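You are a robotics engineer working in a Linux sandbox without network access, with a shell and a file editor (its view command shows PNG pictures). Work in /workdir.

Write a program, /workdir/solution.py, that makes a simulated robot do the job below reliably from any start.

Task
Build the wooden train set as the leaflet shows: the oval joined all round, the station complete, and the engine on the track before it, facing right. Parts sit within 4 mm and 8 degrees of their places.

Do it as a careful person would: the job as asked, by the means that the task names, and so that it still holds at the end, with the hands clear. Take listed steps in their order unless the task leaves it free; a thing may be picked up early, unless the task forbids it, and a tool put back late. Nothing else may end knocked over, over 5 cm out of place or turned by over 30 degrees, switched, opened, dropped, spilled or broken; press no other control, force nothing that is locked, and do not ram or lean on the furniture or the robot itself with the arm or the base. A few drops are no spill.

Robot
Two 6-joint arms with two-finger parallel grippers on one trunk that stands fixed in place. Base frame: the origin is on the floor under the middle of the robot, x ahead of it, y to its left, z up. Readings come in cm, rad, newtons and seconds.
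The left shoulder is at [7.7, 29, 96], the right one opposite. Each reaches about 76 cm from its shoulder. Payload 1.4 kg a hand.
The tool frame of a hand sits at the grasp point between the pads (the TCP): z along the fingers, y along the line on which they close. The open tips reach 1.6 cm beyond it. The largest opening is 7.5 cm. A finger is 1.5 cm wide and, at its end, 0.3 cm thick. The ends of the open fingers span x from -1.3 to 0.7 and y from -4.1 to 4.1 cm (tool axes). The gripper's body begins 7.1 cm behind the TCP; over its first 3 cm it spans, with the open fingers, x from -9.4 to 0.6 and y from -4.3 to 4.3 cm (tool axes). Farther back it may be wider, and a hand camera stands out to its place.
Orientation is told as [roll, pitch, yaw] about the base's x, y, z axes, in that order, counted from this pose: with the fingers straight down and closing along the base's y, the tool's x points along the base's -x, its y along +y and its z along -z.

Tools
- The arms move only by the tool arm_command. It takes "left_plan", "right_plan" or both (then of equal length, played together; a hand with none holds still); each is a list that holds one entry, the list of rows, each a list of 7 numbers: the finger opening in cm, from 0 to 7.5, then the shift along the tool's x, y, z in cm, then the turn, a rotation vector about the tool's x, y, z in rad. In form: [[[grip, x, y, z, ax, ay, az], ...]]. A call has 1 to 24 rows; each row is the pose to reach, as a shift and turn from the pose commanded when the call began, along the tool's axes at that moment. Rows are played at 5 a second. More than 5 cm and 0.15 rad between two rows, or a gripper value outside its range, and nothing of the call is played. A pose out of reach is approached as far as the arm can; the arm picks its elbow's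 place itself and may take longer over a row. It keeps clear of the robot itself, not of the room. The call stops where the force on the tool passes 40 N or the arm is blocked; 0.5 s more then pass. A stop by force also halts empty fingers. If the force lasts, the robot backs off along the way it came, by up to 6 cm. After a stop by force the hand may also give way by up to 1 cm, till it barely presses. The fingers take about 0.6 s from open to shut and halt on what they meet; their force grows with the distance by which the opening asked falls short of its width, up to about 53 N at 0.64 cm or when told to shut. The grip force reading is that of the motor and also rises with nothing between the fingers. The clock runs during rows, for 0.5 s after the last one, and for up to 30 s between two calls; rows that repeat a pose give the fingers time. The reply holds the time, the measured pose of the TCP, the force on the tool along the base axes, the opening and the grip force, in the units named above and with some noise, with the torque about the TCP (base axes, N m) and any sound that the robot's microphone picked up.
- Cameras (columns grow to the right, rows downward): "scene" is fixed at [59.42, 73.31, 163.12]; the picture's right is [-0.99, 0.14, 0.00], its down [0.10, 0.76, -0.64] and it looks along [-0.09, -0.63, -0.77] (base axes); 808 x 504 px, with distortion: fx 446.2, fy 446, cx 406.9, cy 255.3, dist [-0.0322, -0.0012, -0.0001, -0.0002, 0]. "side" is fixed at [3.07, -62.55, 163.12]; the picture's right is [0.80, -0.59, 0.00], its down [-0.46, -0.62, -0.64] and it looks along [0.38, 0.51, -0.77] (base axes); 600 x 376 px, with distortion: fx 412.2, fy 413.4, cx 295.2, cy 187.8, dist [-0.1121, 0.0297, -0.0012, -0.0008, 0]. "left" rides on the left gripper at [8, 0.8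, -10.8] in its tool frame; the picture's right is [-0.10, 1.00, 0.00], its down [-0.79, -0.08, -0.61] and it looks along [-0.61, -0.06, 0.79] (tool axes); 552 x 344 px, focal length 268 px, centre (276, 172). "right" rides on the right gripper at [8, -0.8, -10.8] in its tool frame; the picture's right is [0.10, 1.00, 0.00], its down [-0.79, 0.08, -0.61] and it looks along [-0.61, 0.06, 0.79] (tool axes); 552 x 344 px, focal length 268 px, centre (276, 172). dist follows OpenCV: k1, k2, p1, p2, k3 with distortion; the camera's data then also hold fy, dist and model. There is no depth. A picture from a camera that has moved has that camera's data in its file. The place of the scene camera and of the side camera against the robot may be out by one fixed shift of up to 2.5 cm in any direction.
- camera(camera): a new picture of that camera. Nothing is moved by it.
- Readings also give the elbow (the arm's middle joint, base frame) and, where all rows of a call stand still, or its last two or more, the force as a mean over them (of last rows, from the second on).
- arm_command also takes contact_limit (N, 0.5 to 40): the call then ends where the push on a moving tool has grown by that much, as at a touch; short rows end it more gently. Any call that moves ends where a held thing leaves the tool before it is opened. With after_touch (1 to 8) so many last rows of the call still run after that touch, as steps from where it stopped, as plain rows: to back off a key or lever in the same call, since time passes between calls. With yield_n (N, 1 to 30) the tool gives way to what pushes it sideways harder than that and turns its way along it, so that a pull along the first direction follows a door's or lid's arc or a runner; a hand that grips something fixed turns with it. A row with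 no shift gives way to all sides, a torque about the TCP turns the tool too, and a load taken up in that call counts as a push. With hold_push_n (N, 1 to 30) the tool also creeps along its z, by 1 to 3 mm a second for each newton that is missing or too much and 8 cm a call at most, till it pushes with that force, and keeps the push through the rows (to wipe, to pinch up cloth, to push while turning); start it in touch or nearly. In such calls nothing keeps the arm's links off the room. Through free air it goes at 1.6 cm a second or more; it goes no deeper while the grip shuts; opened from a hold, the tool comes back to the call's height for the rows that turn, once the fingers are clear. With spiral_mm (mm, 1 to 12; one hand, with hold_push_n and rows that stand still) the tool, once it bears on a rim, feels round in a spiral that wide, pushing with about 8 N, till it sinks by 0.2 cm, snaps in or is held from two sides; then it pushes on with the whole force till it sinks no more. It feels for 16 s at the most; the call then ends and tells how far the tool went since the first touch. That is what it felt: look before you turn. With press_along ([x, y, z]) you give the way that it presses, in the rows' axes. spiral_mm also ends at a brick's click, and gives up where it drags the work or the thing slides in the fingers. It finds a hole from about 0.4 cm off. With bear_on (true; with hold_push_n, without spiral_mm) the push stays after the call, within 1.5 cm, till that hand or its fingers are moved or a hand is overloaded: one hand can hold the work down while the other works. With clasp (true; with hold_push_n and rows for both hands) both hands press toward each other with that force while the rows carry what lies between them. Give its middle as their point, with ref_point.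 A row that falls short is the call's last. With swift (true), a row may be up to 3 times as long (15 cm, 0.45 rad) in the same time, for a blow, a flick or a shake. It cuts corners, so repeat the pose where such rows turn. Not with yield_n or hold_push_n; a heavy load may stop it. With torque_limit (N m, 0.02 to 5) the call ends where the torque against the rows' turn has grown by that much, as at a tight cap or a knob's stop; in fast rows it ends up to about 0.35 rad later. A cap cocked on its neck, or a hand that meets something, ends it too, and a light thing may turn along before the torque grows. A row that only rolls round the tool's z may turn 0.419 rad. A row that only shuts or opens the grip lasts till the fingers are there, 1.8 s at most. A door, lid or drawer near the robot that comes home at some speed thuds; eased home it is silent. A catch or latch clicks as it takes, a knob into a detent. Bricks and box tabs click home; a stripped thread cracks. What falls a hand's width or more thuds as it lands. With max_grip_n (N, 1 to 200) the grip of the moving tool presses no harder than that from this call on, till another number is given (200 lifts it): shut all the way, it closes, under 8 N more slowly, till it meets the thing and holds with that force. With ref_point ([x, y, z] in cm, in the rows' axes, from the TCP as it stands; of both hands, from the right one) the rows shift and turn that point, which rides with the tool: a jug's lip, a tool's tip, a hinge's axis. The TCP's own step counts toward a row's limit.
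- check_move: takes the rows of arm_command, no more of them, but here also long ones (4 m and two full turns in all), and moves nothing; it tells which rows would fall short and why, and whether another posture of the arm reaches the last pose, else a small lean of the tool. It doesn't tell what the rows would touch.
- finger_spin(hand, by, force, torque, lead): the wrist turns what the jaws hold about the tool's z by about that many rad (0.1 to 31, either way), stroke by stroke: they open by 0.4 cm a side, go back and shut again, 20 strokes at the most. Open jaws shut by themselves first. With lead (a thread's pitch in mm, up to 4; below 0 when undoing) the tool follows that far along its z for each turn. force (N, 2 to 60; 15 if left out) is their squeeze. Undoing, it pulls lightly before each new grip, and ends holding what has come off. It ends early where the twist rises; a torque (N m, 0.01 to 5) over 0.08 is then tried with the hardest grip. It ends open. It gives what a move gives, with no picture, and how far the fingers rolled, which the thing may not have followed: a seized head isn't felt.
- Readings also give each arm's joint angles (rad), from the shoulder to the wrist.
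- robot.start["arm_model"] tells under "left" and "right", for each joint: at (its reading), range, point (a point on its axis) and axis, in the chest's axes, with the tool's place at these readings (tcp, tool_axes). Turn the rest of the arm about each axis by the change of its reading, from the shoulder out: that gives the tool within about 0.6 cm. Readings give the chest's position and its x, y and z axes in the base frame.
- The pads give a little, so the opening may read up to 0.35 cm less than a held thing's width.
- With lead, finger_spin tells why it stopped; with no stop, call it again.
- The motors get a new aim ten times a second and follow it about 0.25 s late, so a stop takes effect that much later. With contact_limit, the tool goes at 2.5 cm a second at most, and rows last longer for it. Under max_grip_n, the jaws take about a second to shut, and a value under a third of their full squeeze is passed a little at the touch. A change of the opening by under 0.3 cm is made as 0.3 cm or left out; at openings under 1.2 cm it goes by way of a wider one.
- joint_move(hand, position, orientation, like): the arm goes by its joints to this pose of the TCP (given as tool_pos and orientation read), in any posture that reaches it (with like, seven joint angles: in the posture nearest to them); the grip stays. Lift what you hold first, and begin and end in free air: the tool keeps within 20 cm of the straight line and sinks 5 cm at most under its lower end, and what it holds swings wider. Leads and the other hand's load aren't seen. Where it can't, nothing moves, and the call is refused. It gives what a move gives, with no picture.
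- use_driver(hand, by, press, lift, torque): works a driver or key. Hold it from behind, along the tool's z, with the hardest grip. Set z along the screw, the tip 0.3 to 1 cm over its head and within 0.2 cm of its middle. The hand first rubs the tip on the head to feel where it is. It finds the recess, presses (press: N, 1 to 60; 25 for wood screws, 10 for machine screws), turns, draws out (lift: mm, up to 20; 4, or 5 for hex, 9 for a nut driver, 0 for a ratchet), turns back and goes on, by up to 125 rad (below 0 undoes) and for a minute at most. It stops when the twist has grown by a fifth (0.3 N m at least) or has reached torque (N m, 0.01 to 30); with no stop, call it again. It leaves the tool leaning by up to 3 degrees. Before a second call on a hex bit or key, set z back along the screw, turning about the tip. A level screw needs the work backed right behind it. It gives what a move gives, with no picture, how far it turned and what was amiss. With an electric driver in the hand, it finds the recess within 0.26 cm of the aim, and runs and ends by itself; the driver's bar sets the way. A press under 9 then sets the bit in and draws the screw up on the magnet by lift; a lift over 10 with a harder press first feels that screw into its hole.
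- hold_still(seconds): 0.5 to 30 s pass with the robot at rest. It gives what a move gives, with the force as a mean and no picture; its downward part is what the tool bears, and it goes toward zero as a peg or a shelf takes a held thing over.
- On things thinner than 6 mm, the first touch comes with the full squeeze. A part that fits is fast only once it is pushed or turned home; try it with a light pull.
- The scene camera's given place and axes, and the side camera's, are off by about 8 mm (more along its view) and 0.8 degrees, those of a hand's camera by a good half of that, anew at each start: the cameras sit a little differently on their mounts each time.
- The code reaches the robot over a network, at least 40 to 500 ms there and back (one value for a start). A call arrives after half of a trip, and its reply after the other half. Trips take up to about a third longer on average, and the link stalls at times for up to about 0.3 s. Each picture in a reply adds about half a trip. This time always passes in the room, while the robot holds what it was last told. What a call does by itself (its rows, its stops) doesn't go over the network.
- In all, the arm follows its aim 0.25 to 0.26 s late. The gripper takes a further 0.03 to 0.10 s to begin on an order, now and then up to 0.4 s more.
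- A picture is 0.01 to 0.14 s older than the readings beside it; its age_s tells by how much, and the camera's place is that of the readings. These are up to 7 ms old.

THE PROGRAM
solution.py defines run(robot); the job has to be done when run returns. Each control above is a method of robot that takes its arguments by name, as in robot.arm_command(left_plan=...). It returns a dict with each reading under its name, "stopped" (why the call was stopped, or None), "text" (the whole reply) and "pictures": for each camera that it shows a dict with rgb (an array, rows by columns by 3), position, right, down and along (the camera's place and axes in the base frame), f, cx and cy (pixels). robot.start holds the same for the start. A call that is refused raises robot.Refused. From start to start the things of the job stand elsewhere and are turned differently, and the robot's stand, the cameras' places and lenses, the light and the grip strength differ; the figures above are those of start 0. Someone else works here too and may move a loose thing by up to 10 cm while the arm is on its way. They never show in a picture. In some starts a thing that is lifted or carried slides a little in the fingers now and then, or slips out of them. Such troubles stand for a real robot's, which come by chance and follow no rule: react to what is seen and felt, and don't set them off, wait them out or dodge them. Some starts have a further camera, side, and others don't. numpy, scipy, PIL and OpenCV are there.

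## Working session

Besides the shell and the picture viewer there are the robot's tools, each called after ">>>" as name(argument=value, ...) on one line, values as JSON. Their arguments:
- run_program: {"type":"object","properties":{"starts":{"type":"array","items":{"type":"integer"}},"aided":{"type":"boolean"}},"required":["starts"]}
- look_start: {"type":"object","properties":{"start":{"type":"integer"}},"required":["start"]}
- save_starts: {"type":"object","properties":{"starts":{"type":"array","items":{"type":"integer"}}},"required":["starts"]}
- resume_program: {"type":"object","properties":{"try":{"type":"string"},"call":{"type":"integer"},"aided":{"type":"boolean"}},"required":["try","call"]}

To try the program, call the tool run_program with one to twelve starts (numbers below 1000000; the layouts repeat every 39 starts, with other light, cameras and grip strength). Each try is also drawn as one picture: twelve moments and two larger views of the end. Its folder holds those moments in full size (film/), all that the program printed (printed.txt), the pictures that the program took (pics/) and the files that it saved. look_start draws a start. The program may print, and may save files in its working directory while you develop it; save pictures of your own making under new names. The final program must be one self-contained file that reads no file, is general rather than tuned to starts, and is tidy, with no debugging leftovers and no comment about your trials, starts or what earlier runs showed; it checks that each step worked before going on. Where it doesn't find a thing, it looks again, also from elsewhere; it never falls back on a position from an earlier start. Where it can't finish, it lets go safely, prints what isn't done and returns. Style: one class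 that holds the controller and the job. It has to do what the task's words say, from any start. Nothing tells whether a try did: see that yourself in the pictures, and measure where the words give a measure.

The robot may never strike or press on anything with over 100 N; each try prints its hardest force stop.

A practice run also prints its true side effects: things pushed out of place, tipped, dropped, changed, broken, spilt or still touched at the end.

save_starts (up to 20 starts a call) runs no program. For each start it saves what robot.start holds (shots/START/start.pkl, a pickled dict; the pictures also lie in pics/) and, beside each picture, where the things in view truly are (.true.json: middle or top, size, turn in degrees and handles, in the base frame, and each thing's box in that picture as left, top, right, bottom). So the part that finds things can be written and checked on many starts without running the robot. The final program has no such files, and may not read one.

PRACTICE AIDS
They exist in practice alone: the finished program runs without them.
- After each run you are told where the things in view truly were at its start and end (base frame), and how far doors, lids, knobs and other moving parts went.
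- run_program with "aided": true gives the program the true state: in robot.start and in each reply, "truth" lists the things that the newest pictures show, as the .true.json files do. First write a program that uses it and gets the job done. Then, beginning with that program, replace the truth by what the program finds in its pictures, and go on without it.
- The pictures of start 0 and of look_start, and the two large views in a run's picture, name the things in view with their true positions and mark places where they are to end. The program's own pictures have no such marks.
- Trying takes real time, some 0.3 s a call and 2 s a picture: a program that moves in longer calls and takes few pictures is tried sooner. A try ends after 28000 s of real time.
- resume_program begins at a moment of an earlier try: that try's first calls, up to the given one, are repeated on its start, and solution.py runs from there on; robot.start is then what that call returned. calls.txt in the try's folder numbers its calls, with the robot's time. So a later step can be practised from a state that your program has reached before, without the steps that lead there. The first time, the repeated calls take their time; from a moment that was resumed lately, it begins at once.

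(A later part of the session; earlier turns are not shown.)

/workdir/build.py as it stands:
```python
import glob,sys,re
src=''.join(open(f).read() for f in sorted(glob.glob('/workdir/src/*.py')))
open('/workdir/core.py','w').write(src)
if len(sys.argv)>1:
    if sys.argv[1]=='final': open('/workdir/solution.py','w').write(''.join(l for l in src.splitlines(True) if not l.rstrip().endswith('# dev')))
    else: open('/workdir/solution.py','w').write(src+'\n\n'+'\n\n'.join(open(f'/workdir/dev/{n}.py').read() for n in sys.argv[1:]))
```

```bash
cd /workdir && mkdir -p src_v10 && cp src/*.py src_v10/ && python3 build.py final && python3 lint.py; wc -l solution.py; grep -n "print(\|open(\|import \|truth\|# dev" solution.py; sed -n 1,215p solution.py
```

```text
unused ['__init__', 'run']
shadows x shift
shadows y shift
shadows z shift
shadows x flat
shadows y flat
unused local .0 genexpr
shadows side links
shadows side joint_axes
shadows side joint_loads
unused local centres joint_loads
unused local weights joint_loads
shadows side solve_joints
shadows side tool_at
shadows side drawn_in
shadows side body_room
shadows side awkwardness
unused local inward block
unused local angles lathe
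shadows radius lathe
shadows z lathe
shadows radius arc
shadows radius track_edges
shadows y track_edges
shadows side track_edges
shadows x track_edges
unused local cuts track_solids
shadows side track_solids
shadows z track_solids
shadows x track_solids
shadows y track_solids
shadows x engine_solids
shadows y engine_solids
unused local extra grasp
unused local ahead grasp
shadows side grasp
unused local ends flat_grasps
unused local kind bar_grasps
shadows x toppled_dowel
shadows z toppled_dowel
shadows side toppled_engine
shadows side track_on_edge
unused local opening finger_corners
unused local side finger_corners
shadows side finger_corners
unused local z finger_corners
shadows z finger_corners
shadows x finger_corners
shadows y finger_corners
unused local opening finger_solids
shadows side finger_solids
unused local back hand_points
unused local inner hand_points
unused local outer hand_points
shadows side hand_points
shadows x hand_points
unused local .0 genexpr
shadows side outline
unused local .0 genexpr
unused local .0 genexpr
unused local .0 genexpr
unused local reach matches
shadows x laid_on
shadows y laid_on
unused local .0 genexpr
shadows side __init__
unused local .0 genexpr
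unused local pixels screens
unused local .0 genexpr
unused local astray explained
unused local chart identify
shadows x enrol
shadows y enrol
shadows x lookout
shadows y lookout
shadows z lookout
unused local .0 genexpr
shadows x inspect
shadows y inspect
shadows z inspect
unused local kinds missing
unused local top search
unused local explained search
shadows x search
shadows y search
unused local .0 genexpr
unused local .0 genexpr
unused local part others
unused local loose obstacles
unused local .0 genexpr
unused local .0 genexpr
shadows x stopovers
shadows y stopovers
unused local .0 genexpr
unused local room squatters
unused local .0 genexpr
unused local .0 genexpr
unused local walls choose_site
unused local tools choose_site
shadows x choose_site
shadows y choose_site
unused local seated loose
unused local .0 genexpr
unused local .0 genexpr
shadows x review
unused local .0 genexpr
unused local .0 genexpr
unused local .0 genexpr
unused local .0 genexpr
unused local .0 genexpr
attrs never read set()
2311 solution.py
10:from collections import Counter
11:from itertools import product
12:from types import SimpleNamespace as Record
14:import cv2
15:import numpy as np
16:from scipy.linalg import block_diag
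17:from scipy.spatial import ConvexHull
18:from scipy.spatial.transform import Rotation
2265:            print("Setback:", trouble)
2288:        print("Not in place: " + ", ".join(undone) if undone else "The train set is built.")
"""Builds the wooden train set as its leaflet shows it.

The hand cameras fit models of the parts to the edges in their pictures. One Kalman filter holds
the places of all parts together with the errors of both arms and camera mounts, so every picture
also calibrates the robot. Each part is steered into its seat by sight and checked afterwards.

Lengths are in cm, angles in rad. The world frame is the base frame with z = 0 on the table top.
Poses are 4 x 4 matrices. A twist is a turn about the origin of a pose and a shift, in world axes.
"""
from collections import Counter
from itertools import product
from types import SimpleNamespace as Record

import cv2
import numpy as np
from scipy.linalg import block_diag
from scipy.spatial import ConvexHull
from scipy.spatial.transform import Rotation

PI = np.pi


# ------------------------------------------------------------------------------------------ poses

def turn(axis, angle):
    """The pose that is turned about axis 0, 1 or 2; an array of angles gives an array of poses."""
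    angle = np.asarray(angle, float)
    i, j = (axis + 1) % 3, (axis + 2) % 3
    pose = np.tile(np.eye(4), angle.shape + (1, 1))
    pose[..., i, i] = pose[..., j, j] = np.cos(angle)
    pose[..., j, i] = np.sin(angle)
    pose[..., i, j] = -np.sin(angle)
    return pose


def shift(x=0.0, y=0.0, z=0.0):
    vector = np.stack(np.broadcast_arrays(x, y, z), -1)
    pose = np.tile(np.eye(4), vector.shape[:-1] + (1, 1))
    pose[..., :3, 3] = vector
    return pose


def flat(x, y, yaw):
    return shift(x, y) @ turn(2, yaw)


def yaw_of(pose):
    return np.arctan2(pose[..., 1, 0], pose[..., 0, 0])


def wrap(angle, period=2 * PI):
    return (angle + period / 2) % period - period / 2


def inverse(pose):
    return np.linalg.inv(pose)


def carry(pose, points):
    """Points given in the frame of a pose (or of each of many poses), in the frame outside."""
    return np.asarray(points) @ np.swapaxes(pose[..., :3, :3], -1, -2) + pose[..., None, :3, 3]


def nudge(pose, twist):
    moved = pose.copy()
    moved[:3, :3] = Rotation.from_rotvec(twist[:3]).as_matrix() @ pose[:3, :3]
    moved[:3, 3] += twist[3:]
    return moved


def twist_to(goal, pose):
    spin = Rotation.from_matrix(goal[:3, :3] @ pose[:3, :3].T).as_rotvec()
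    return np.r_[spin, goal[:3, 3] - pose[:3, 3]]


def twists_about(axes, pivots, origin):
    """The twists at an origin (as columns) of unit turns about axes through pivots."""
    return np.vstack([axes.T, np.cross(axes, origin - pivots).T])


def frame_twists(pose, origin):
    """The twists at an origin of unit turns about and shifts along the axes of a pose."""
    axes = pose[:3, :3]
    return np.hstack([twists_about(axes.T, pose[:3, 3], origin), np.vstack([0 * axes, axes])])


def variances(*sigmas):
    return np.diag(np.hstack(sigmas) ** 2)


# ------------------------------------------------------------------------------------------- arms

TABLE_HEIGHT = 74.0
SIDES = {"left": 1, "right": -1}
DOWN = np.diag([-1.0, 1.0, -1.0, 1.0])
SHOULDER = np.array([6.0, 30.0, 96.0 - TABLE_HEIGHT])
SHOULDER_OFFSET, UPPER_ARM, FOREARM, WRIST = 2.0, 26.4, (24.5, 6.0), 7.4
HAND, REACH = (4.4, 16.63), 76.0
JOINT_LOW = np.array([-2.4, -1.45, 0.42, -1.48, 0.15, -2.0])
JOINT_HIGH = np.array([2.4, 1.95, 2.98, 1.48, 2.99, 2.0])
LINK_MASSES = np.array([1.5, 1.0, 0.45, 0.9])
DEAD_BAND = np.array([0.0027, 0.007, 0.0035, 0.0025, 0.0023, 0.0038])
JOINT_PLAY = np.array([0.0022, 0.0008, 0.0008, 0.0008, 0.0015, 0.0015])
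OFFSET_DRIFT = 0.0006
# With a straighter elbow the arm gets soft, and at last its friction reads as a hard push.
BENT_ELBOW, STIFF_ELBOW = 0.95, 0.65
TIP, FULL_OPENING = 1.6, 7.5

# The robot keeps its hands off its trunk, a slab between these corners, and off a ball at each
# shoulder. For that a hand counts as some balls: x, y, z and radius.
TRUNK, SHOULDER_RADIUS, BODY_GAP = ((-14.5, -41.5, 5.0), (14.5, 41.5, 11.4)), 4.0, 0.3
HAND_BALLS = np.array([(x, side * y, z, radius) for side in (-1, 1) for x, y, z, radius in (
    (-8.8, 4.6, -8.1, 3.5), (8.7, 0.6, -12.9, 2.8),
    (-2.2, 3.0, -5.8, 5.7), (-0.5, 3.7, -0.8, 3.3))])

# An arm's errors: offsets, sag per unit of load and present play of its joints; twists of its base
# and of its camera's mount.
OFFSETS, SAG, PLAY, BASE, MOUNT = (slice(6 * i, 6 * i + 6) for i in range(5))
ERROR_MEAN = np.r_[np.zeros(7), 0.0005, 0.0005, 0.01, 0.016, np.zeros(19)]
ERROR_SIGMA = np.r_[[0.025] * 6, 1e-6, 0.001, 0.0015, 0.006, 0.008, 1e-6, JOINT_PLAY,
                    0.012, 0.012, 0.005, 0.3, 0.3, 0.6, [0.007] * 3, 0.5, 0.5, 0.9]


def links(side, joints):
    """The frames after each joint and that of the tool, for one set of joint angles or many."""
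    q = np.moveaxis(np.asarray(joints, float), -1, 0)
    frames = [shift(*SHOULDER * [1, side, 1]) @ turn(2, -side * q[0])]
    for step in (shift(SHOULDER_OFFSET) @ turn(1, q[1]),
                 shift(z=UPPER_ARM) @ turn(1, q[2] - PI / 2),
                 shift(FOREARM[0], 0, FOREARM[1]) @ turn(1, q[3] - PI / 2),
                 shift(z=-WRIST) @ turn(0, side * (q[4] - PI / 2)),
                 turn(2, side * q[5]),
                 shift(-HAND[0], 0, -HAND[1]) @ DOWN):
        frames.append(frames[-1] @ step)
    return frames


def joint_axes(side, frames):
    """The axis of each joint and a point on it."""
    columns, signs = (2, 1, 1, 1, 0, 2), (-side, 1, 1, 1, side, side)
    axes = [sign * frame[:3, column] for frame, column, sign in zip(frames, columns, signs)]
    return np.array(axes), np.array([frame[:3, 3] for frame in frames[:6]])


def joint_loads(side, joints):
    """The torque of the arm's weight on each joint, in N m."""
    frames = links(side, joints)
    axes, pivots = joint_axes(side, frames)
    centres = np.array([pivots[1:3].mean(0), pivots[2:4].mean(0), pivots[4],
                        pivots[4] + 8 * frames[6][:3, 2]])
    weights = np.outer(LINK_MASSES, [0, 0, -0.0981])
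    beyond = [np.array([1, 2, 3, 5]) >= joint for joint in range(6)]
    return np.array([np.cross(centres[borne] - pivot, weights[borne]).sum(0) @ axis
                     for axis, pivot, borne in zip(axes, pivots, beyond)])


def solve_joints(side, tool):
    """The joint angles, elbow up, for a pose of the tool or many. Out of reach, the arm stretches
    toward it, with the elbow just beyond its limit."""
    wrist = carry(tool, [[-HAND[0], 0, -HAND[1]]])[..., 0, :] - SHOULDER * [1, side, 1]
    azimuth = np.arctan2(wrist[..., 1], wrist[..., 0])
    local = turn(2, -azimuth) @ tool @ DOWN
    pitch = np.arctan2(local[..., 0, 2], local[..., 2, 2])
    lean = -np.arcsin(np.clip(local[..., 1, 2], -1, 1))
    roll = np.arctan2(local[..., 1, 0], local[..., 1, 1])
    out = np.hypot(wrist[..., 0], wrist[..., 1]) - SHOULDER_OFFSET + WRIST * np.sin(pitch)
    up = wrist[..., 2] + WRIST * np.cos(pitch)
    forearm = np.hypot(*FOREARM)
    cosine = (out ** 2 + up ** 2 - UPPER_ARM ** 2 - forearm ** 2) / (2 * UPPER_ARM * forearm)
    bend = np.arccos(np.clip(cosine, -1, 0.985))
    shoulder = np.arctan2(out, up) - np.arctan2(forearm * np.sin(bend),
                                                UPPER_ARM + forearm * np.cos(bend))
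    elbow = bend + np.arctan2(FOREARM[1], FOREARM[0])
    return np.stack([-side * azimuth, shoulder, elbow, wrap(pitch - shoulder - elbow + PI),
                     PI / 2 + side * lean, side * roll], -1)


def tool_at(side, joints):
    return links(side, joints)[6]


def drawn_in(side, tool, most):
    """A pose of the tool, moved toward the shoulder by up to some way if it is far out."""
    pull = SHOULDER[:2] * [1, side] - tool[:2, 3]
    away = np.linalg.norm(pull)
    return shift(*pull * np.clip(away - 28, 0, most) / away) @ tool


def body_room(side, joints):
    """How far a hand is from the robot's own body."""
    frames = links(side, joints)
    centres = carry(frames[6], HAND_BALLS[:, :3])
    trunk = np.linalg.norm(centres - centres.clip(*TRUNK), axis=-1)
    shoulder = np.linalg.norm(centres - frames[1][..., None, :3, 3], axis=-1) - SHOULDER_RADIUS
    return (np.minimum(trunk, shoulder) - HAND_BALLS[:, 3]).min(-1)


def joint_room(joints):
    """How far the joints are from their limits."""
    return np.minimum(joints - JOINT_LOW, JOINT_HIGH - joints).min(-1)


def awkwardness(side, joints):
    """A cost for being near a joint's limit, the robot's body or full stretch."""
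    room, body = joint_room(joints), body_room(side, joints)
    stretch = (BENT_ELBOW - joints[..., 2]).clip(0)
    costs = 0.06 / np.minimum(room, body / 16).clip(0.025) + 2 * stretch
    return np.where((room > 0.05) & (body > BODY_GAP), costs, np.inf)


# ---------------------------------------------------------------------------- shapes of the parts

WOOD, BLUE, RED, WHITE, YELLOW, BLACK, LEAF, BARK, CLOTH = range(9)
# For each paint: a mix of red, green and blue, and the least value that this has on the paint, in
# the open and in the shadow of a hand.
```

>>> run_program(starts=[312,313,314,315,316,317,318,319,320,321,322,323])

```text
start 312: the program ran to its end; ended at 821 s after 624 calls; force stops 0; side effects: none; picture: runs/054_start312/film.png
truly, at the start (base frame, cm): toy station middle [43.5, 6.0, 74.9], turned -87.0 degrees; curved track middle [66.3, -25.6, 74.6], turned -13.0 degrees; curved track middle [52.5, -20.3, 74.6], turned 123.0 degrees; curved track middle [42.2, -23.0, 74.6], turned -105.0 degrees; curved track middle [32.0, -18.5, 74.6], turned -75.0 degrees; straight track middle [39.8, -35.7, 74.6], turned -25.0 degrees; curved track middle [61.3, 23.5, 74.6], turned 136.0 degrees; curved track middle [48.9, 22.3, 74.6], turned -140.0 degrees; curved track middle [51.6, 35.6, 74.6], turned 107.0 degrees; curved track middle [31.8, 25.7, 74.6], turned -96.0 degrees; toy engine middle [39.5, 43.1, 76.6], turned 15.0 degrees; roof post middle [61.4, -6.8, 77.0], turned -131.0 degrees; roof post middle [62.7, -47.3, 77.0], turned 2.0 degrees; toy signal middle [50.8, -31.1, 77.5], turned -53.0 degrees; toy tree middle [80.4, 44.9, 77.3], turned -61.0 degrees; toy tree middle [64.5, -0.6, 77.3], turned -82.0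 degrees
truly, at the end (base frame, cm): toy station middle [34.8, 5.8, 74.9], turned -89.0 degrees; curved track middle [30.8, 16.4, 74.6], turned -111.0 degrees; curved track middle [44.4, -10.1, 74.6], turned 24.0 degrees; curved track middle [37.0, -10.5, 74.6], turned -22.0 degrees; curved track middle [31.4, -5.6, 74.6], turned -66.0 degrees; straight track middle [50.1, 6.9, 74.6], turned 90.0 degrees; curved track middle [35.7, 21.9, 74.6], turned -157.0 degrees; curved track middle [48.9, 17.3, 74.6], turned 113.0 degrees; curved track middle [43.3, 22.4, 74.6], turned 158.0 degrees; curved track middle [49.3, -4.6, 74.6], turned 68.0 degrees; toy engine middle [30.0, 5.8, 77.6], turned -90.0 degrees; roof post middle [36.1, 2.8, 77.5], turned -90.0 degrees; roof post middle [36.0, 8.8, 77.5], turned 107.0 degrees; toy signal middle [34.1, -1.7, 78.0], turned -89.0 degrees; toy tree middle [40.1, -1.7, 77.8], turned -107.0 degrees; toy tree middle [39.9, 13.3, 77.8], turned -140.0 degrees
The train set is built.

start 313: the program ran to its end; ended at 759 s after 562 calls; force stops 0; side effects: none; picture: runs/054_start313/film.png
truly, at the start (base frame, cm): toy station middle [43.5, 7.3, 74.9], turned -91.0 degrees; curved track middle [57.8, -14.4, 74.6], turned -3.0 degrees; curved track middle [50.7, -25.3, 74.6], turned 91.0 degrees; curved track middle [42.3, -17.7, 74.6], turned -98.0 degrees; curved track middle [31.4, -21.1, 74.6], turned -98.0 degrees; straight track middle [37.5, -38.1, 74.6], turned 144.0 degrees; curved track middle [60.7, 35.1, 74.6], turned 12.0 degrees; curved track middle [52.0, 24.7, 74.6], turned 40.0 degrees; curved track middle [42.3, 37.4, 74.6], turned 92.0 degrees; curved track middle [34.5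, 38.6, 74.6], turned -101.0 degrees; toy engine middle [39.7, 50.6, 76.6], turned -111.0 degrees; roof post middle [55.2, 2.7, 77.0], turned 38.0 degrees; roof post middle [44.6, -26.2, 77.0], turned -5.0 degrees; toy signal middle [71.1, -22.7, 77.5], turned -124.0 degrees; toy tree middle [50.1, 34.4, 77.3], turned -11.0 degrees; toy tree middle [67.1, -32.0, 77.3], turned 50.0 degrees
truly, at the end (base frame, cm): toy station middle [34.8, 5.7, 74.9], turned -89.0 degrees; curved track middle [49.5, -4.7, 74.6], turned 69.0 degrees; curved track middle [30.8, 16.3, 74.6], turned -112.0 degrees; curved track middle [37.1, -10.8, 74.6], turned -21.0 degrees; curved track middle [44.5, -10.3, 74.6], turned 24.0 degrees; straight track middle [50.2, 6.8, 74.6], turned 92.0 degrees; curved track middle [35.7, 21.8, 74.6], turned -157.0 degrees; curved track middle [48.8, 17.3, 74.6], turned 114.0 degrees; curved track middle [31.4, -5.8, 74.6], turned -66.0 degrees; curved track middle [43.2, 22.3, 74.6], turned 158.0 degrees; toy engine middle [30.0, 5.6, 77.6], turned -89.0 degrees; roof post middle [36.1, 2.6, 77.5], turned -19.0 degrees; roof post middle [36.0, 8.7, 77.5], turned -161.0 degrees; toy signal middle [34.1, -1.8, 78.0], turned -89.0 degrees; toy tree middle [39.9, 13.3, 77.8], turned 170.0 degrees; toy tree middle [40.1, -1.7, 77.8], turned 89.0 degrees
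The train set is built.

start 314: the program ran to its end; ended at 572 s after 491 calls; force stops 0; side effects: none; picture: runs/054_start314/film.png
truly, at the start (base frame, cm): toy station middle [40.0, 4.1, 74.9], turned -137.0 degrees; curved track middle [55.3, -18.4, 74.6], turned -57.0 degrees; curved track middle [46.0, -18.3, 74.6], turned 92.0 degrees; curved track middle [37.0, -20.5, 74.6], turned -91.0 degrees; curved track middle [30.4, -14.7, 74.6], turned -95.0 degrees; straight track middle [39.5, -35.2, 74.6], turned -17.0 degrees; curved track middle [48.1, 29.1, 74.6], turned -69.0 degrees; curved track middle [51.1, 43.9, 74.6], turned 177.0 degrees; curved track middle [37.6, 38.4, 74.6], turned 83.0 degrees; curved track middle [30.0, 25.4, 74.6], turned -110.0 degrees; toy engine middle [26.3, 53.6, 76.6], turned -74.0 degrees; roof post middle [39.4, -47.9, 77.0], turned -147.0 degrees; roof post middle [58.1, -31.6, 77.0], turned -18.0 degrees; toy signal middle [52.1, -35.1, 77.5], turned -121.0 degrees; toy tree middle [38.9, 22.5, 77.3], turned 67.0 degrees; toy tree middle [34.8, -43.2, 77.3], turned -161.0 degrees
truly, at the end (base frame, cm): toy station middle [32.7, -4.1, 74.9], turned -89.0 degrees; curved track middle [47.2, -14.6, 74.6], turned 68.0 degrees; curved track middle [29.3, -15.5, 74.6], turned -67.0 degrees; curved track middle [34.9, -20.5, 74.6], turned -22.0 degrees; curved track middle [42.3, -20.1, 74.6], turned 23.0 degrees; straight track middle [48.0, -3.1, 74.6], turned 91.0 degrees; curved track middle [28.6, 6.5, 74.6], turned -111.0 degrees; curved track middle [46.8, 7.5, 74.6], turned 113.0 degrees; curved track middle [33.6, 12.0, 74.6], turned -157.0 degrees; curved track middle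 [41.2, 12.5, 74.6], turned 158.0 degrees; toy engine middle [28.0, -4.0, 77.6], turned -90.0 degrees; roof post middle [33.9, -1.1, 77.5], turned 148.0 degrees; roof post middle [33.9, -7.1, 77.5], turned 78.0 degrees; toy signal middle [31.9, -11.6, 78.0], turned -90.0 degrees; toy tree middle [37.8, 3.4, 77.8], turned 173.0 degrees; toy tree middle [37.9, -11.5, 77.8], turned 136.0 degrees
The train set is built.

start 315: the program ran to its end; ended at 733 s after 473 calls; force stops 0; side effects: none; picture: runs/054_start315/film.png
truly, at the start (base frame, cm): toy station middle [39.0, -1.8, 74.9], turned 30.0 degrees; curved track middle [51.9, -16.5, 74.6], turned 178.0 degrees; curved track middle [48.7, -25.8, 74.6], turned 83.0 degrees; curved track middle [39.6, -19.6, 74.6], turned -73.0 degrees; curved track middle [27.4, -20.0, 74.6], turned -108.0 degrees; straight track middle [34.6, -42.7, 74.6], turned -2.0 degrees; curved track middle [55.7, 34.5, 74.6], turned 112.0 degrees; curved track middle [45.7, 19.2, 74.6], turned 107.0 degrees; curved track middle [36.7, 28.6, 74.6], turned 84.0 degrees; curved track middle [26.7, 30.7, 74.6], turned -77.0 degrees; toy engine middle [33.6, 47.5, 76.6], turned 71.0 degrees; roof post middle [35.9, -52.0, 77.0], turned -144.0 degrees; roof post middle [60.2, -38.2, 77.0], turned 112.0 degrees; toy signal middle [46.1, -44.5, 77.5], turned -99.0 degrees; toy tree middle [55.4, 43.8, 77.3], turned 87.0 degrees; toy tree middle [67.7, -27.2, 77.3], turned -72.0 degrees
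truly, at the end (base frame, cm): toy station middle [32.3, -4.6, 74.9], turned -89.0 degrees; curved track middle [46.8, -14.9, 74.6], turned 69.0 degrees; curved track middle [41.9, -20.6, 74.6], turned 23.0 degrees; curved track middle [34.4, -21.1, 74.6], turned -22.0 degrees; curved track middle [28.9, -16.1, 74.6], turned -67.0 degrees; straight track middle [47.5, -3.6, 74.6], turned 91.0 degrees; curved track middle [40.6, 11.9, 74.6], turned 158.0 degrees; curved track middle [46.2, 6.8, 74.6], turned 113.0 degrees; curved track middle [33.2, 11.4, 74.6], turned -157.0 degrees; curved track middle [28.2, 5.8, 74.6], turned -111.0 degrees; toy engine middle [27.4, -4.7, 77.6], turned -89.0 degrees; roof post middle [33.4, -1.7, 77.5], turned -79.0 degrees; roof post middle [33.5, -7.6, 77.5], turned -162.0 degrees; toy signal middle [31.5, -12.1, 78.0], turned -89.0 degrees; toy tree middle [37.4, 2.9, 77.8], turned 10.0 degrees; toy tree middle [37.5, -12.0, 77.8], turned 46.0 degrees
Setback: the curve is not where it was expected
The train set is built.

start 316: the program ran to its end; ended at 653 s after 548 calls; force stops 0; side effects: none; picture: runs/054_start316/film.png
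truly, at the start (base frame, cm): toy station middle [40.1, 17.5, 74.9], turned -167.0 degrees; curved track middle [38.8, -0.4, 74.6], turned 67.0 degrees; curved track middle [48.2, -11.8, 74.6], turned 172.0 degrees; curved track middle [36.8, -21.5, 74.6], turned 111.0 degrees; curved track middle [23.2, -11.6, 74.6], turned -76.0 degrees; straight track middle [27.3, -35.2, 74.6], turned 29.0 degrees; curved track middle [62.9, 39.0, 74.6], turned 87.0 degrees; curved track middle [44.5, 34.6, 74.6], turned -60.0 degrees; curved track middle [32.3, 35.0, 74.6], turned 102.0 degrees; curved track middle [20.8, 35.5, 74.6], turned -91.0 degrees; toy engine middle [36.6, 53.0, 76.6], turned 61.0 degrees; roof post middle [55.5, -21.1, 77.0], turned 85.0 degrees; roof post middle [25.4, -25.9, 77.0], turned 176.0 degrees; toy signal middle [60.4, -23.5, 77.5], turned -105.0 degrees; toy tree middle [49.4, 50.2, 77.3], turned -31.0 degrees; toy tree middle [53.2, -41.0, 77.3], turned -139.0 degrees
truly, at the end (base frame, cm): toy station middle [30.7, 6.0, 74.9], turned -91.0 degrees; curved track middle [32.4, -10.5, 74.6], turned -23.0 degrees; curved track middle [39.9, -10.2, 74.6], turned 22.0 degrees; curved track middle [45.0, -4.7, 74.6], turned 67.0 degrees; curved track middle [26.9, -5.4, 74.6], turned -68.0 degrees; straight track middle [46.0, 6.7, 74.6], turned 89.0 degrees; curved track middle [26.8, 16.7, 74.6], turned -113.0 degrees; curved track middle [39.5, 22.3, 74.6], turned 157.0 degrees; curved track middle [44.9, 17.3, 74.6], turned 112.0 degrees; curved track middle [31.9, 22.0, 74.6], turned -159.0 degrees; toy engine middle [25.8, 6.1, 77.6], turned -91.0 degrees; roof post middle [31.9, 3.0, 77.5], turned 170.0 degrees; roof post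 middle [31.9, 9.0, 77.5], turned 167.0 degrees; toy signal middle [29.8, -1.5, 78.0], turned -90.0 degrees; toy tree middle [35.9, 13.4, 77.8], turned 59.0 degrees; toy tree middle [35.7, -1.5, 77.8], turned 112.0 degrees
The train set is built.

start 317: the program ran to its end; ended at 1059 s after 728 calls; force stops 0; side effects: none; picture: runs/054_start317/film.png
truly, at the start (base frame, cm): toy station middle [27.8, 3.3, 74.9], turned -84.0 degrees; curved track middle [46.6, -9.3, 74.6], turned -11.0 degrees; curved track middle [35.6, -20.5, 74.6], turned 94.0 degrees; curved track middle [28.7, -22.7, 74.6], turned -92.0 degrees; curved track middle [18.1, -22.6, 74.6], turned -98.0 degrees; straight track middle [21.2, -33.0, 74.6], turned -8.0 degrees; curved track middle [51.3, 28.9, 74.6], turned -14.0 degrees; curved track middle [39.3, 38.0, 74.6], turned -85.0 degrees; curved track middle [24.4, 20.2, 74.6], turned 147.0 degrees; curved track middle [23.8, 40.6, 74.6], turned 169.0 degrees; toy engine middle [19.9, 49.4, 76.6], turned 17.0 degrees; roof post middle [61.4, -32.8, 77.0], turned 86.0 degrees; roof post middle [36.8, -30.2, 77.0], turned -65.0 degrees; toy signal middle [54.5, -15.8, 77.5], turned -85.0 degrees; toy tree middle [30.9, 29.2, 77.3], turned 59.0 degrees; toy tree middle [53.2, -20.5, 77.3], turned -100.0 degrees
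truly, at the end (base frame, cm): toy station middle [30.5, 4.7, 74.9], turned -89.0 degrees; curved track middle [40.1, -11.3, 74.6], turned 23.0 degrees; curved track middle [32.6, -11.7, 74.6], turned -22.0 degrees; curved track middle [45.0, -5.7, 74.6], turned 69.0 degrees; curved track middle [26.5, 15.2, 74.6], turned -112.0 degrees; straight track middle [45.8, 5.8, 74.6], turned 91.0 degrees; curved track middle [31.5, 20.7, 74.6], turned -157.0 degrees; curved track middle [27.1, -6.7, 74.6], turned -67.0 degrees; curved track middle [44.5, 16.3, 74.6], turned 113.0 degrees; curved track middle [39.0, 21.2, 74.6], turned 159.0 degrees; toy engine middle [25.6, 4.7, 77.6], turned -90.0 degrees; roof post middle [31.7, 1.8, 77.5], turned 178.0 degrees; roof post middle [31.6, 7.7, 77.5], turned -31.0 degrees; toy signal middle [29.7, -2.8, 78.0], turned -89.0 degrees; toy tree middle [35.6, 12.3, 77.8], turned 23.0 degrees; toy tree middle [35.7, -2.6, 77.8], turned 101.0 degrees
Setback: the fingers did not close on the station as they should
Setback: the straight is not to be found
Setback: the straight is not to be found
The train set is built.

start 318: the program ran to its end; ended at 1049 s after 609 calls; force stops 0; side effects: none; picture: runs/054_start318/film.png
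truly, at the start (base frame, cm): toy station middle [43.5, 7.9, 74.9], turned 167.0 degrees; curved track middle [59.4, -23.7, 74.6], turned 81.0 degrees; curved track middle [56.6, -8.2, 74.6], turned -38.0 degrees; curved track middle [48.4, -20.2, 74.6], turned 89.0 degrees; curved track middle [38.7, -13.5, 74.6], turned -70.0 degrees; straight track middle [50.3, -34.2, 74.6], turned -4.0 degrees; curved track middle [71.3, 39.5, 74.6], turned 127.0 degrees; curved track middle [58.9, 28.3, 74.6], turned -51.0 degrees; curved track middle [48.3, 29.0, 74.6], turned 102.0 degrees; curved track middle [39.0, 27.2, 74.6], turned -63.0 degrees; toy engine middle [36.7, 42.4, 76.6], turned -4.0 degrees; roof post middle [55.6, -42.2, 77.0], turned -163.0 degrees; roof post middle [47.1, -5.5, 77.0], turned -66.0 degrees; toy signal middle [53.5, -24.3, 77.5], turned -57.0 degrees; toy tree middle [37.4, 49.8, 77.3], turned 35.0 degrees; toy tree middle [72.6, -48.2, 77.3], turned -107.0 degrees
truly, at the end (base frame, cm): toy station middle [39.3, -5.8, 74.9], turned -90.0 degrees; curved track middle [40.3, 10.4, 74.6], turned -157.0 degrees; curved track middle [48.8, -21.8, 74.6], turned 24.0 degrees; curved track middle [35.7, -17.2, 74.6], turned -67.0 degrees; curved track middle [41.4, -22.2, 74.6], turned -22.0 degrees; straight track middle [54.6, -4.8, 74.6], turned 91.0 degrees; curved track middle [35.3, 4.8, 74.6], turned -113.0 degrees; curved track middle [47.7, 10.7, 74.6], turned 157.0 degrees; curved track middle [53.3, 5.7, 74.6], turned 113.0 degrees; curved track middle [53.8, -16.2, 74.6], turned 68.0 degrees; toy engine middle [34.5, -5.8, 77.6], turned -90.0 degrees; roof post middle [40.4, -8.8, 77.5], turned -57.0 degrees; roof post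 middle [40.4, -2.8, 77.5], turned 110.0 degrees; toy signal middle [38.5, -13.2, 78.0], turned -89.0 degrees; toy tree middle [44.4, 1.8, 77.8], turned -177.0 degrees; toy tree middle [44.5, -13.1, 77.8], turned -34.0 degrees
Setback: the left arm was stopped: stopped in row 9 (left hand): the held thing left the tool; the commanded pose is now the measured one
The train set is built.

start 319: the program ran to its end; ended at 685 s after 519 calls; force stops 0; side effects: none; picture: runs/054_start319/film.png
truly, at the start (base frame, cm): toy station middle [38.3, 11.3, 74.9], turned 170.0 degrees; curved track middle [61.6, -26.7, 74.6], turned -114.0 degrees; curved track middle [49.5, -17.5, 74.6], turned 1.0 degrees; curved track middle [38.8, -23.6, 74.6], turned 81.0 degrees; curved track middle [26.1, -18.0, 74.6], turned -102.0 degrees; straight track middle [37.2, -36.1, 74.6], turned 9.0 degrees; curved track middle [66.9, 35.5, 74.6], turned -55.0 degrees; curved track middle [50.4, 34.1, 74.6], turned -62.0 degrees; curved track middle [41.1, 29.0, 74.6], turned 79.0 degrees; curved track middle [31.6, 27.9, 74.6], turned -109.0 degrees; toy engine middle [32.6, 45.9, 76.6], turned 29.0 degrees; roof post middle [28.9, -44.0, 77.0], turned 68.0 degrees; roof post middle [24.4, -36.0, 77.0], turned -62.0 degrees; toy signal middle [51.4, -28.7, 77.5], turned -109.0 degrees; toy tree middle [56.4, 49.4, 77.3], turned -11.0 degrees; toy tree middle [47.3, -8.6, 77.3], turned -21.0 degrees
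truly, at the end (base frame, cm): toy station middle [30.4, 6.7, 74.9], turned -90.0 degrees; curved track middle [31.6, 22.8, 74.6], turned -158.0 degrees; curved track middle [39.7, -9.4, 74.6], turned 23.0 degrees; curved track middle [32.3, -9.8, 74.6], turned -23.0 degrees; curved track middle [39.0, 23.0, 74.6], turned 157.0 degrees; straight track middle [45.7, 7.6, 74.6], turned 89.0 degrees; curved track middle [26.4, 17.3, 74.6], turned -113.0 degrees; curved track middle [44.5, 18.0, 74.6], turned 112.0 degrees; curved track middle [26.7, -4.7, 74.6], turned -68.0 degrees; curved track middle [44.8, -3.9, 74.6], turned 67.0 degrees; toy engine middle [25.6, 6.7, 77.6], turned -90.0 degrees; roof post middle [31.6, 9.6, 77.5], turned 10.0 degrees; roof post middle [31.5, 3.6, 77.5], turned 17.0 degrees; toy signal middle [29.5, -0.8, 78.0], turned -90.0 degrees; toy tree middle [35.6, -0.8, 77.8], turned -65.0 degrees; toy tree middle [35.6, 14.1, 77.8], turned -166.0 degrees
The train set is built.

start 320: the program ran to its end; ended at 618 s after 487 calls; force stops 0; side effects: none; picture: runs/054_start320/film.png
truly, at the start (base frame, cm): toy station middle [37.0, 7.5, 74.9], turned 155.0 degrees; curved track middle [51.2, -12.1, 74.6], turned -74.0 degrees; curved track middle [41.9, -14.5, 74.6], turned 83.0 degrees; curved track middle [34.0, -15.0, 74.6], turned -104.0 degrees; curved track middle [21.7, -12.3, 74.6], turned -71.0 degrees; straight track middle [35.9, -29.0, 74.6], turned -1.0 degrees; curved track middle [59.3, 43.0, 74.6], turned -167.0 degrees; curved track middle [43.3, 26.4, 74.6], turned -92.0 degrees; curved track middle [35.5, 33.8, 74.6], turned 73.0 degrees; curved track middle [25.6, 33.2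, 74.6], turned -103.0 degrees; toy engine middle [32.1, 50.3, 76.6], turned -3.0 degrees; roof post middle [23.0, -24.5, 77.0], turned 140.0 degrees; roof post middle [60.5, -30.0, 77.0], turned -71.0 degrees; toy signal middle [50.2, -21.2, 77.5], turned -126.0 degrees; toy tree middle [53.9, 19.2, 77.3], turned 125.0 degrees; toy tree middle [62.6, -20.3, 77.3], turned 148.0 degrees
truly, at the end (base frame, cm): toy station middle [30.7, 6.0, 74.9], turned -90.0 degrees; curved track middle [45.1, -4.6, 74.6], turned 68.0 degrees; curved track middle [40.1, -10.2, 74.6], turned 22.0 degrees; curved track middle [32.6, -10.4, 74.6], turned -23.0 degrees; curved track middle [26.7, 16.6, 74.6], turned -112.0 degrees; straight track middle [46.0, 6.9, 74.6], turned 90.0 degrees; curved track middle [31.7, 22.1, 74.6], turned -158.0 degrees; curved track middle [44.7, 17.4, 74.6], turned 113.0 degrees; curved track middle [27.0, -5.3, 74.6], turned -68.0 degrees; curved track middle [39.3, 22.5, 74.6], turned 157.0 degrees; toy engine middle [25.8, 6.0, 77.6], turned -90.0 degrees; roof post middle [31.9, 9.0, 77.5], turned 150.0 degrees; roof post middle [31.8, 3.0, 77.5], turned 20.0 degrees; toy signal middle [29.9, -1.5, 78.0], turned -89.0 degrees; toy tree middle [35.8, 13.5, 77.8], turned -105.0 degrees; toy tree middle [35.9, -1.6, 77.8], turned -131.0 degrees
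Setback: the curve is not where it was expected
The train set is built.

start 321: the program ran to its end; ended at 801 s after 561 calls; force stops 0; side effects: none; picture: runs/054_start321/film.png
truly, at the start (base frame, cm): toy station middle [35.5, 13.5, 74.9], turned -86.0 degrees; curved track middle [50.5, -13.8, 74.6], turned 163.0 degrees; curved track middle [46.0, -4.0, 74.6], turned 169.0 degrees; curved track middle [40.0, -16.3, 74.6], turned -101.0 degrees; curved track middle [27.9, -9.8, 74.6], turned -90.0 degrees; straight track middle [36.0, -29.2, 74.6], turned -12.0 degrees; curved track middle [39.6, 58.3, 74.6], turned 6.0 degrees; curved track middle [58.1, 35.9, 74.6], turned -82.0 degrees; curved track middle [44.2, 30.5, 74.6], turned -32.0 degrees; curved track middle [33.0, 41.8, 74.6], turned -47.0 degrees; toy engine middle [26.3, 56.5, 76.6], turned 76.0 degrees; roof post middle [47.9, 7.2, 77.0], turned 112.0 degrees; roof post middle [61.4, -32.7, 77.0], turned -171.0 degrees; toy signal middle [54.5, -25.1, 77.5], turned -95.0 degrees; toy tree middle [52.0, 59.6, 77.3], turned -42.0 degrees; toy tree middle [48.7, -23.2, 77.3], turned -131.0 degrees
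truly, at the end (base frame, cm): toy station middle [32.2, 6.2, 74.9], turned -90.0 degrees; curved track middle [28.2, 16.7, 74.6], turned -112.0 degrees; curved track middle [41.5, -9.8, 74.6], turned 23.0 degrees; curved track middle [34.0, -10.2, 74.6], turned -23.0 degrees; curved track middle [28.6, -5.1, 74.6], turned -67.0 degrees; straight track middle [47.4, 7.1, 74.6], turned 90.0 degrees; curved track middle [40.7, 22.6, 74.6], turned 157.0 degrees; curved track middle [46.3, 17.6, 74.6], turned 113.0 degrees; curved track middle [33.3, 22.3, 74.6], turned -157.0 degrees; curved track middle [46.6, -4.4, 74.6], turned 67.0 degrees; toy engine middle [27.4, 6.2, 77.6], turned -90.0 degrees; roof post middle [33.4, 9.2, 77.5], turned 51.0 degrees; roof post middle [33.4, 3.2, 77.5], turned -80.0 degrees; toy signal middle [31.4, -1.2, 78.0], turned -90.0 degrees; toy tree middle [37.3, -1.2, 77.8], turned -103.0 degrees; toy tree middle [37.4, 13.6, 77.8], turned -82.0 degrees
Setback: the curve is not where it was expected
The train set is built.

start 322: the program ran to its end; ended at 897 s after 536 calls; force stops 0; side effects: none; picture: runs/054_start322/film.png
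truly, at the start (base frame, cm): toy station middle [41.0, 5.7, 74.9], turned -9.0 degrees; curved track middle [65.2, -13.2, 74.6], turned 37.0 degrees; curved track middle [43.2, -30.0, 74.6], turned -81.0 degrees; curved track middle [37.2, -14.0, 74.6], turned 103.0 degrees; curved track middle [22.4, -12.9, 74.6], turned -93.0 degrees; straight track middle [28.1, -42.6, 74.6], turned -146.0 degrees; curved track middle [49.2, 22.3, 74.6], turned -144.0 degrees; curved track middle [49.0, 40.0, 74.6], turned -110.0 degrees; curved track middle [34.6, 38.3, 74.6], turned 85.0 degrees; curved track middle [23.2, 35.4, 74.6], turned -74.0 degrees; toy engine middle [28.5, 51.3, 76.6], turned 43.0 degrees; roof post middle [55.5, 4.9, 77.0], turned -167.0 degrees; roof post middle [60.6, -25.9, 77.0], turned 67.0 degrees; toy signal middle [54.5, -28.9, 77.5], turned -89.0 degrees; toy tree middle [41.9, 49.4, 77.3], turned 102.0 degrees; toy tree middle [51.4, -12.9, 77.3], turned 155.0 degrees
truly, at the end (base frame, cm): toy station middle [32.4, -5.9, 74.9], turned -89.0 degrees; curved track middle [28.4, 4.6, 74.6], turned -112.0 degrees; curved track middle [34.5, -22.4, 74.6], turned -22.0 degrees; curved track middle [28.8, -17.4, 74.6], turned -67.0 degrees; curved track middle [42.0, -21.9, 74.6], turned 23.0 degrees; straight track middle [47.6, -4.8, 74.6], turned 91.0 degrees; curved track middle [40.7, 10.6, 74.6], turned 159.0 degrees; curved track middle [46.2, 5.7, 74.6], turned 114.0 degrees; curved track middle [47.0, -16.2, 74.6], turned 68.0 degrees; curved track middle [33.3, 10.1, 74.6], turned -157.0 degrees; toy engine middle [27.6, -5.9, 77.6], turned -88.0 degrees; roof post middle [33.6, -8.9, 77.5], turned -50.0 degrees; roof post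 middle [33.4, -2.9, 77.5], turned 152.0 degrees; toy signal middle [31.7, -13.5, 78.0], turned -89.0 degrees; toy tree middle [37.4, 1.7, 77.8], turned -106.0 degrees; toy tree middle [37.7, -13.4, 77.8], turned 16.0 degrees
Setback: the curve is not where it was expected
The train set is built.

start 323: the program ran to its end; ended at 760 s after 515 calls; force stops 0; side effects: none; picture: runs/054_start323/film.png
truly, at the start (base frame, cm): toy station middle [41.0, 9.7, 74.9], turned -137.0 degrees; curved track middle [58.6, -7.9, 74.6], turned 105.0 degrees; curved track middle [50.1, -12.5, 74.6], turned -92.0 degrees; curved track middle [40.4, -22.7, 74.6], turned -81.0 degrees; curved track middle [29.4, -21.7, 74.6], turned -64.0 degrees; straight track middle [43.3, -34.3, 74.6], turned -160.0 degrees; curved track middle [56.0, 29.7, 74.6], turned -4.0 degrees; curved track middle [45.5, 30.5, 74.6], turned -85.0 degrees; curved track middle [29.3, 36.2, 74.6], turned -159.0 degrees; curved track middle [33.8, 27.2, 74.6], turned -172.0 degrees; toy engine middle [34.6, 45.9, 76.6], turned -21.0 degrees; roof post middle [60.6, 8.6, 77.0], turned 21.0 degrees; roof post middle [58.6, -25.8, 77.0], turned 17.0 degrees; toy signal middle [67.6, -18.5, 77.5], turned -95.0 degrees; toy tree middle [56.2, 37.5, 77.3], turned 40.0 degrees; toy tree middle [48.6, -43.1, 77.3], turned 145.0 degrees
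truly, at the end (base frame, cm): toy station middle [30.5, 3.8, 74.9], turned -90.0 degrees; curved track middle [26.5, 14.4, 74.6], turned -111.0 degrees; curved track middle [39.9, -12.2, 74.6], turned 23.0 degrees; curved track middle [26.9, -7.5, 74.6], turned -67.0 degrees; curved track middle [32.6, -12.5, 74.6], turned -22.0 degrees; straight track middle [45.8, 4.9, 74.6], turned 91.0 degrees; curved track middle [31.5, 19.9, 74.6], turned -159.0 degrees; curved track middle [45.0, -6.6, 74.6], turned 68.0 degrees; curved track middle [39.0, 20.3, 74.6], turned 158.0 degrees; curved track middle [44.6, 15.2, 74.6], turned 113.0 degrees; toy engine middle [25.7, 3.8, 77.6], turned -90.0 degrees; roof post middle [31.7, 0.8, 77.5], turned 134.0 degrees; roof post middle [31.7, 6.8, 77.5], turned 131.0 degrees; toy signal middle [29.7, -3.7, 78.0], turned -89.0 degrees; toy tree middle [35.6, 11.4, 77.8], turned 66.0 degrees; toy tree middle [35.7, -3.7, 77.8], turned 48.0 degrees
The train set is built.
```

```bash
cd /workdir && cp solution.py final_v2.py && cat > m054.txt <<'EOF'
312 34.8 5.8 -89 30.8 16.4 -111 44.4 -10.1 24 37.0 -10.5 -22 31.4 -5.6 -66 50.1 6.9 90 35.7 21.9 -157 48.9 17.3 113 43.3 22.4 158 49.3 -4.6 68 30.0 5.8 -90 36.1 2.8 36.0 8.8 34.1 -1.7 -89 40.1 -1.7 39.9 13.3
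313 34.8 5.7 -89 49.5 -4.7 69 30.8 16.3 -112 37.1 -10.8 -21 44.5 -10.3 24 50.2 6.8 92 35.7 21.8 -157 48.8 17.3 114 31.4 -5.8 -66 43.2 22.3 158 30.0 5.6 -89 36.1 2.6 36.0 8.7 34.1 -1.8 -89 39.9 13.3 40.1 -1.7
314 32.7 -4.1 -89 47.2 -14.6 68 29.3 -15.5 -67 34.9 -20.5 -22 42.3 -20.1 23 48.0 -3.1 91 28.6 6.5 -111 46.8 7.5 113 33.6 12.0 -157 41.2 12.5 158 28.0 -4.0 -90 33.9 -1.1 33.9 -7.1 31.9 -11.6 -90 37.8 3.4 37.9 -11.5
315 32.3 -4.6 -89 46.8 -14.9 69 41.9 -20.6 23 34.4 -21.1 -22 28.9 -16.1 -67 47.5 -3.6 91 40.6 11.9 158 46.2 6.8 113 33.2 11.4 -157 28.2 5.8 -111 27.4 -4.7 -89 33.4 -1.7 33.5 -7.6 31.5 -12.1 -89 37.4 2.9 37.5 -12.0
316 30.7 6.0 -91 32.4 -10.5 -23 39.9 -10.2 22 45.0 -4.7 67 26.9 -5.4 -68 46.0 6.7 89 26.8 16.7 -113 39.5 22.3 157 44.9 17.3 112 31.9 22.0 -159 25.8 6.1 -91 31.9 3.0 31.9 9.0 29.8 -1.5 -90 35.9 13.4 35.7 -1.5
317 30.5 4.7 -89 40.1 -11.3 23 32.6 -11.7 -22 45.0 -5.7 69 26.5 15.2 -112 45.8 5.8 91 31.5 20.7 -157 27.1 -6.7 -67 44.5 16.3 113 39.0 21.2 159 25.6 4.7 -90 31.7 1.8 31.6 7.7 29.7 -2.8 -89 35.6 12.3 35.7 -2.6
318 39.3 -5.8 -90 40.3 10.4 -157 48.8 -21.8 24 35.7 -17.2 -67 41.4 -22.2 -22 54.6 -4.8 91 35.3 4.8 -113 47.7 10.7 157 53.3 5.7 113 53.8 -16.2 68 34.5 -5.8 -90 40.4 -8.8 40.4 -2.8 38.5 -13.2 -89 44.4 1.8 44.5 -13.1
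319 30.4 6.7 -90 31.6 22.8 -158 39.7 -9.4 23 32.3 -9.8 -23 39.0 23.0 157 45.7 7.6 89 26.4 17.3 -113 44.5 18.0 112 26.7 -4.7 -68 44.8 -3.9 67 25.6 6.7 -90 31.6 9.6 31.5 3.6 29.5 -0.8 -90 35.6 -0.8 35.6 14.1
320 30.7 6.0 -90 45.1 -4.6 68 40.1 -10.2 22 32.6 -10.4 -23 26.7 16.6 -112 46.0 6.9 90 31.7 22.1 -158 44.7 17.4 113 27.0 -5.3 -68 39.3 22.5 157 25.8 6.0 -90 31.9 9.0 31.8 3.0 29.9 -1.5 -89 35.8 13.5 35.9 -1.6
321 32.2 6.2 -90 28.2 16.7 -112 41.5 -9.8 23 34.0 -10.2 -23 28.6 -5.1 -67 47.4 7.1 90 40.7 22.6 157 46.3 17.6 113 33.3 22.3 -157 46.6 -4.4 67 27.4 6.2 -90 33.4 9.2 33.4 3.2 31.4 -1.2 -90 37.3 -1.2 37.4 13.6
322 32.4 -5.9 -89 28.4 4.6 -112 34.5 -22.4 -22 28.8 -17.4 -67 42.0 -21.9 23 47.6 -4.8 91 40.7 10.6 159 46.2 5.7 114 47.0 -16.2 68 33.3 10.1 -157 27.6 -5.9 -88 33.6 -8.9 33.4 -2.9 31.7 -13.5 -89 37.4 1.7 37.7 -13.4
323 30.5 3.8 -90 26.5 14.4 -111 39.9 -12.2 23 26.9 -7.5 -67 32.6 -12.5 -22 45.8 4.9 91 31.5 19.9 -159 45.0 -6.6 68 39.0 20.3 158 44.6 15.2 113 25.7 3.8 -90 31.7 0.8 31.7 6.8 29.7 -3.7 -89 35.6 11.4 35.7 -3.7
EOF
python3 meas.py m054.txt; cat endviews.py; ls runs/054_start312 runs/054_start312/film; python3 endviews.py 054 312,313,314,315,316,317,318,319,320,321,322,323 v/e054.png -1; ls -la v/e054.png; cat runs/054_start317/printed.txt
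```

```text
312 track 1.4 mm 0.9 deg | engine 0.5 mm 0.6 deg | dowels 0.7 mm, signal 0.4 deg
313 track 1.9 mm 1.2 deg | engine 0.3 mm 0.2 deg | dowels 1.3 mm, signal 0.2 deg
314 track 1.5 mm 1.0 deg | engine 1.7 mm 0.5 deg | dowels 0.8 mm, signal 0.5 deg
315 track 1.4 mm 1.0 deg | engine 1.2 mm 0.5 deg | dowels 1.3 mm, signal 0.5 deg
316 track 1.5 mm 0.8 deg | engine 1.1 mm 0.3 deg | dowels 1.3 mm, signal 0.7 deg
317 track 0.9 mm 0.9 deg | engine 1.1 mm 0.6 deg | dowels 1.6 mm, signal 0.4 deg
318 track 1.3 mm 1.0 deg | engine 0.4 mm 0.5 deg | dowels 1.7 mm, signal 0.5 deg
319 track 1.6 mm 0.9 deg | engine 0.3 mm 0.4 deg | dowels 1.2 mm, signal 0.4 deg
320 track 1.3 mm 0.5 deg | engine 1.0 mm 0.0 deg | dowels 1.0 mm, signal 1.0 deg
321 track 1.5 mm 0.7 deg | engine 0.2 mm 0.2 deg | dowels 1.4 mm, signal 0.2 deg
322 track 2.2 mm 0.5 deg | engine 0.8 mm 1.0 deg | dowels 1.5 mm, signal 0.0 deg
323 track 1.7 mm 1.8 deg | engine 0.3 mm 0.3 deg | dowels 0.9 mm, signal 0.7 deg
import sys,glob
from PIL import Image, ImageDraw
batch=sys.argv[1]; starts=[int(s) for s in sys.argv[2].split(',')]; out=sys.argv[3]
idx=[int(i) for i in (sys.argv[4].split(',') if len(sys.argv)>4 else ['-3','-1'])]
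W,H=552,344
cols=len(idx)*(2 if len(idx)==1 else 1)
cols=3 if len(idx) in(1,3) else 2
ims=[]
for s in starts:
    fs=sorted(glob.glob(f'runs/{batch}_start{s}/pics/*.png'),key=lambda f:int(f.split('/')[-1].split('_')[0]))
    for i in idx:
        im=Image.open(fs[i]).convert('RGB').rotate(180)
        ImageDraw.Draw(im).text((4,4),f'{s} {fs[i].split("/")[-1]}',fill=(255,255,0))
        ims.append(im)
rows=(len(ims)+cols-1)//cols
M=Image.new('RGB',(W*cols,H*rows))
for k,im in enumerate(ims): M.paste(im.resize((W,H)),((k%cols)*W,(k//cols)*H))
M.save(out)
runs/054_start312:
calls.txt
film
film.png
pics
printed.txt
solution.py

runs/054_start312/film:
00_0s.png
01_40s.png
02_65s.png
03_108s.png
04_140s.png
05_205s.png
06_257s.png
07_358s.png
08_446s.png
09_615s.png
10_720s.png
11_821s.png
-rw-r--r-- 1 agent agent 3172903 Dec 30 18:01 v/e054.png
Setback: the fingers did not close on the station as they should
Setback: the straight is not to be found
Setback: the straight is not to be found
The train set is built.
```

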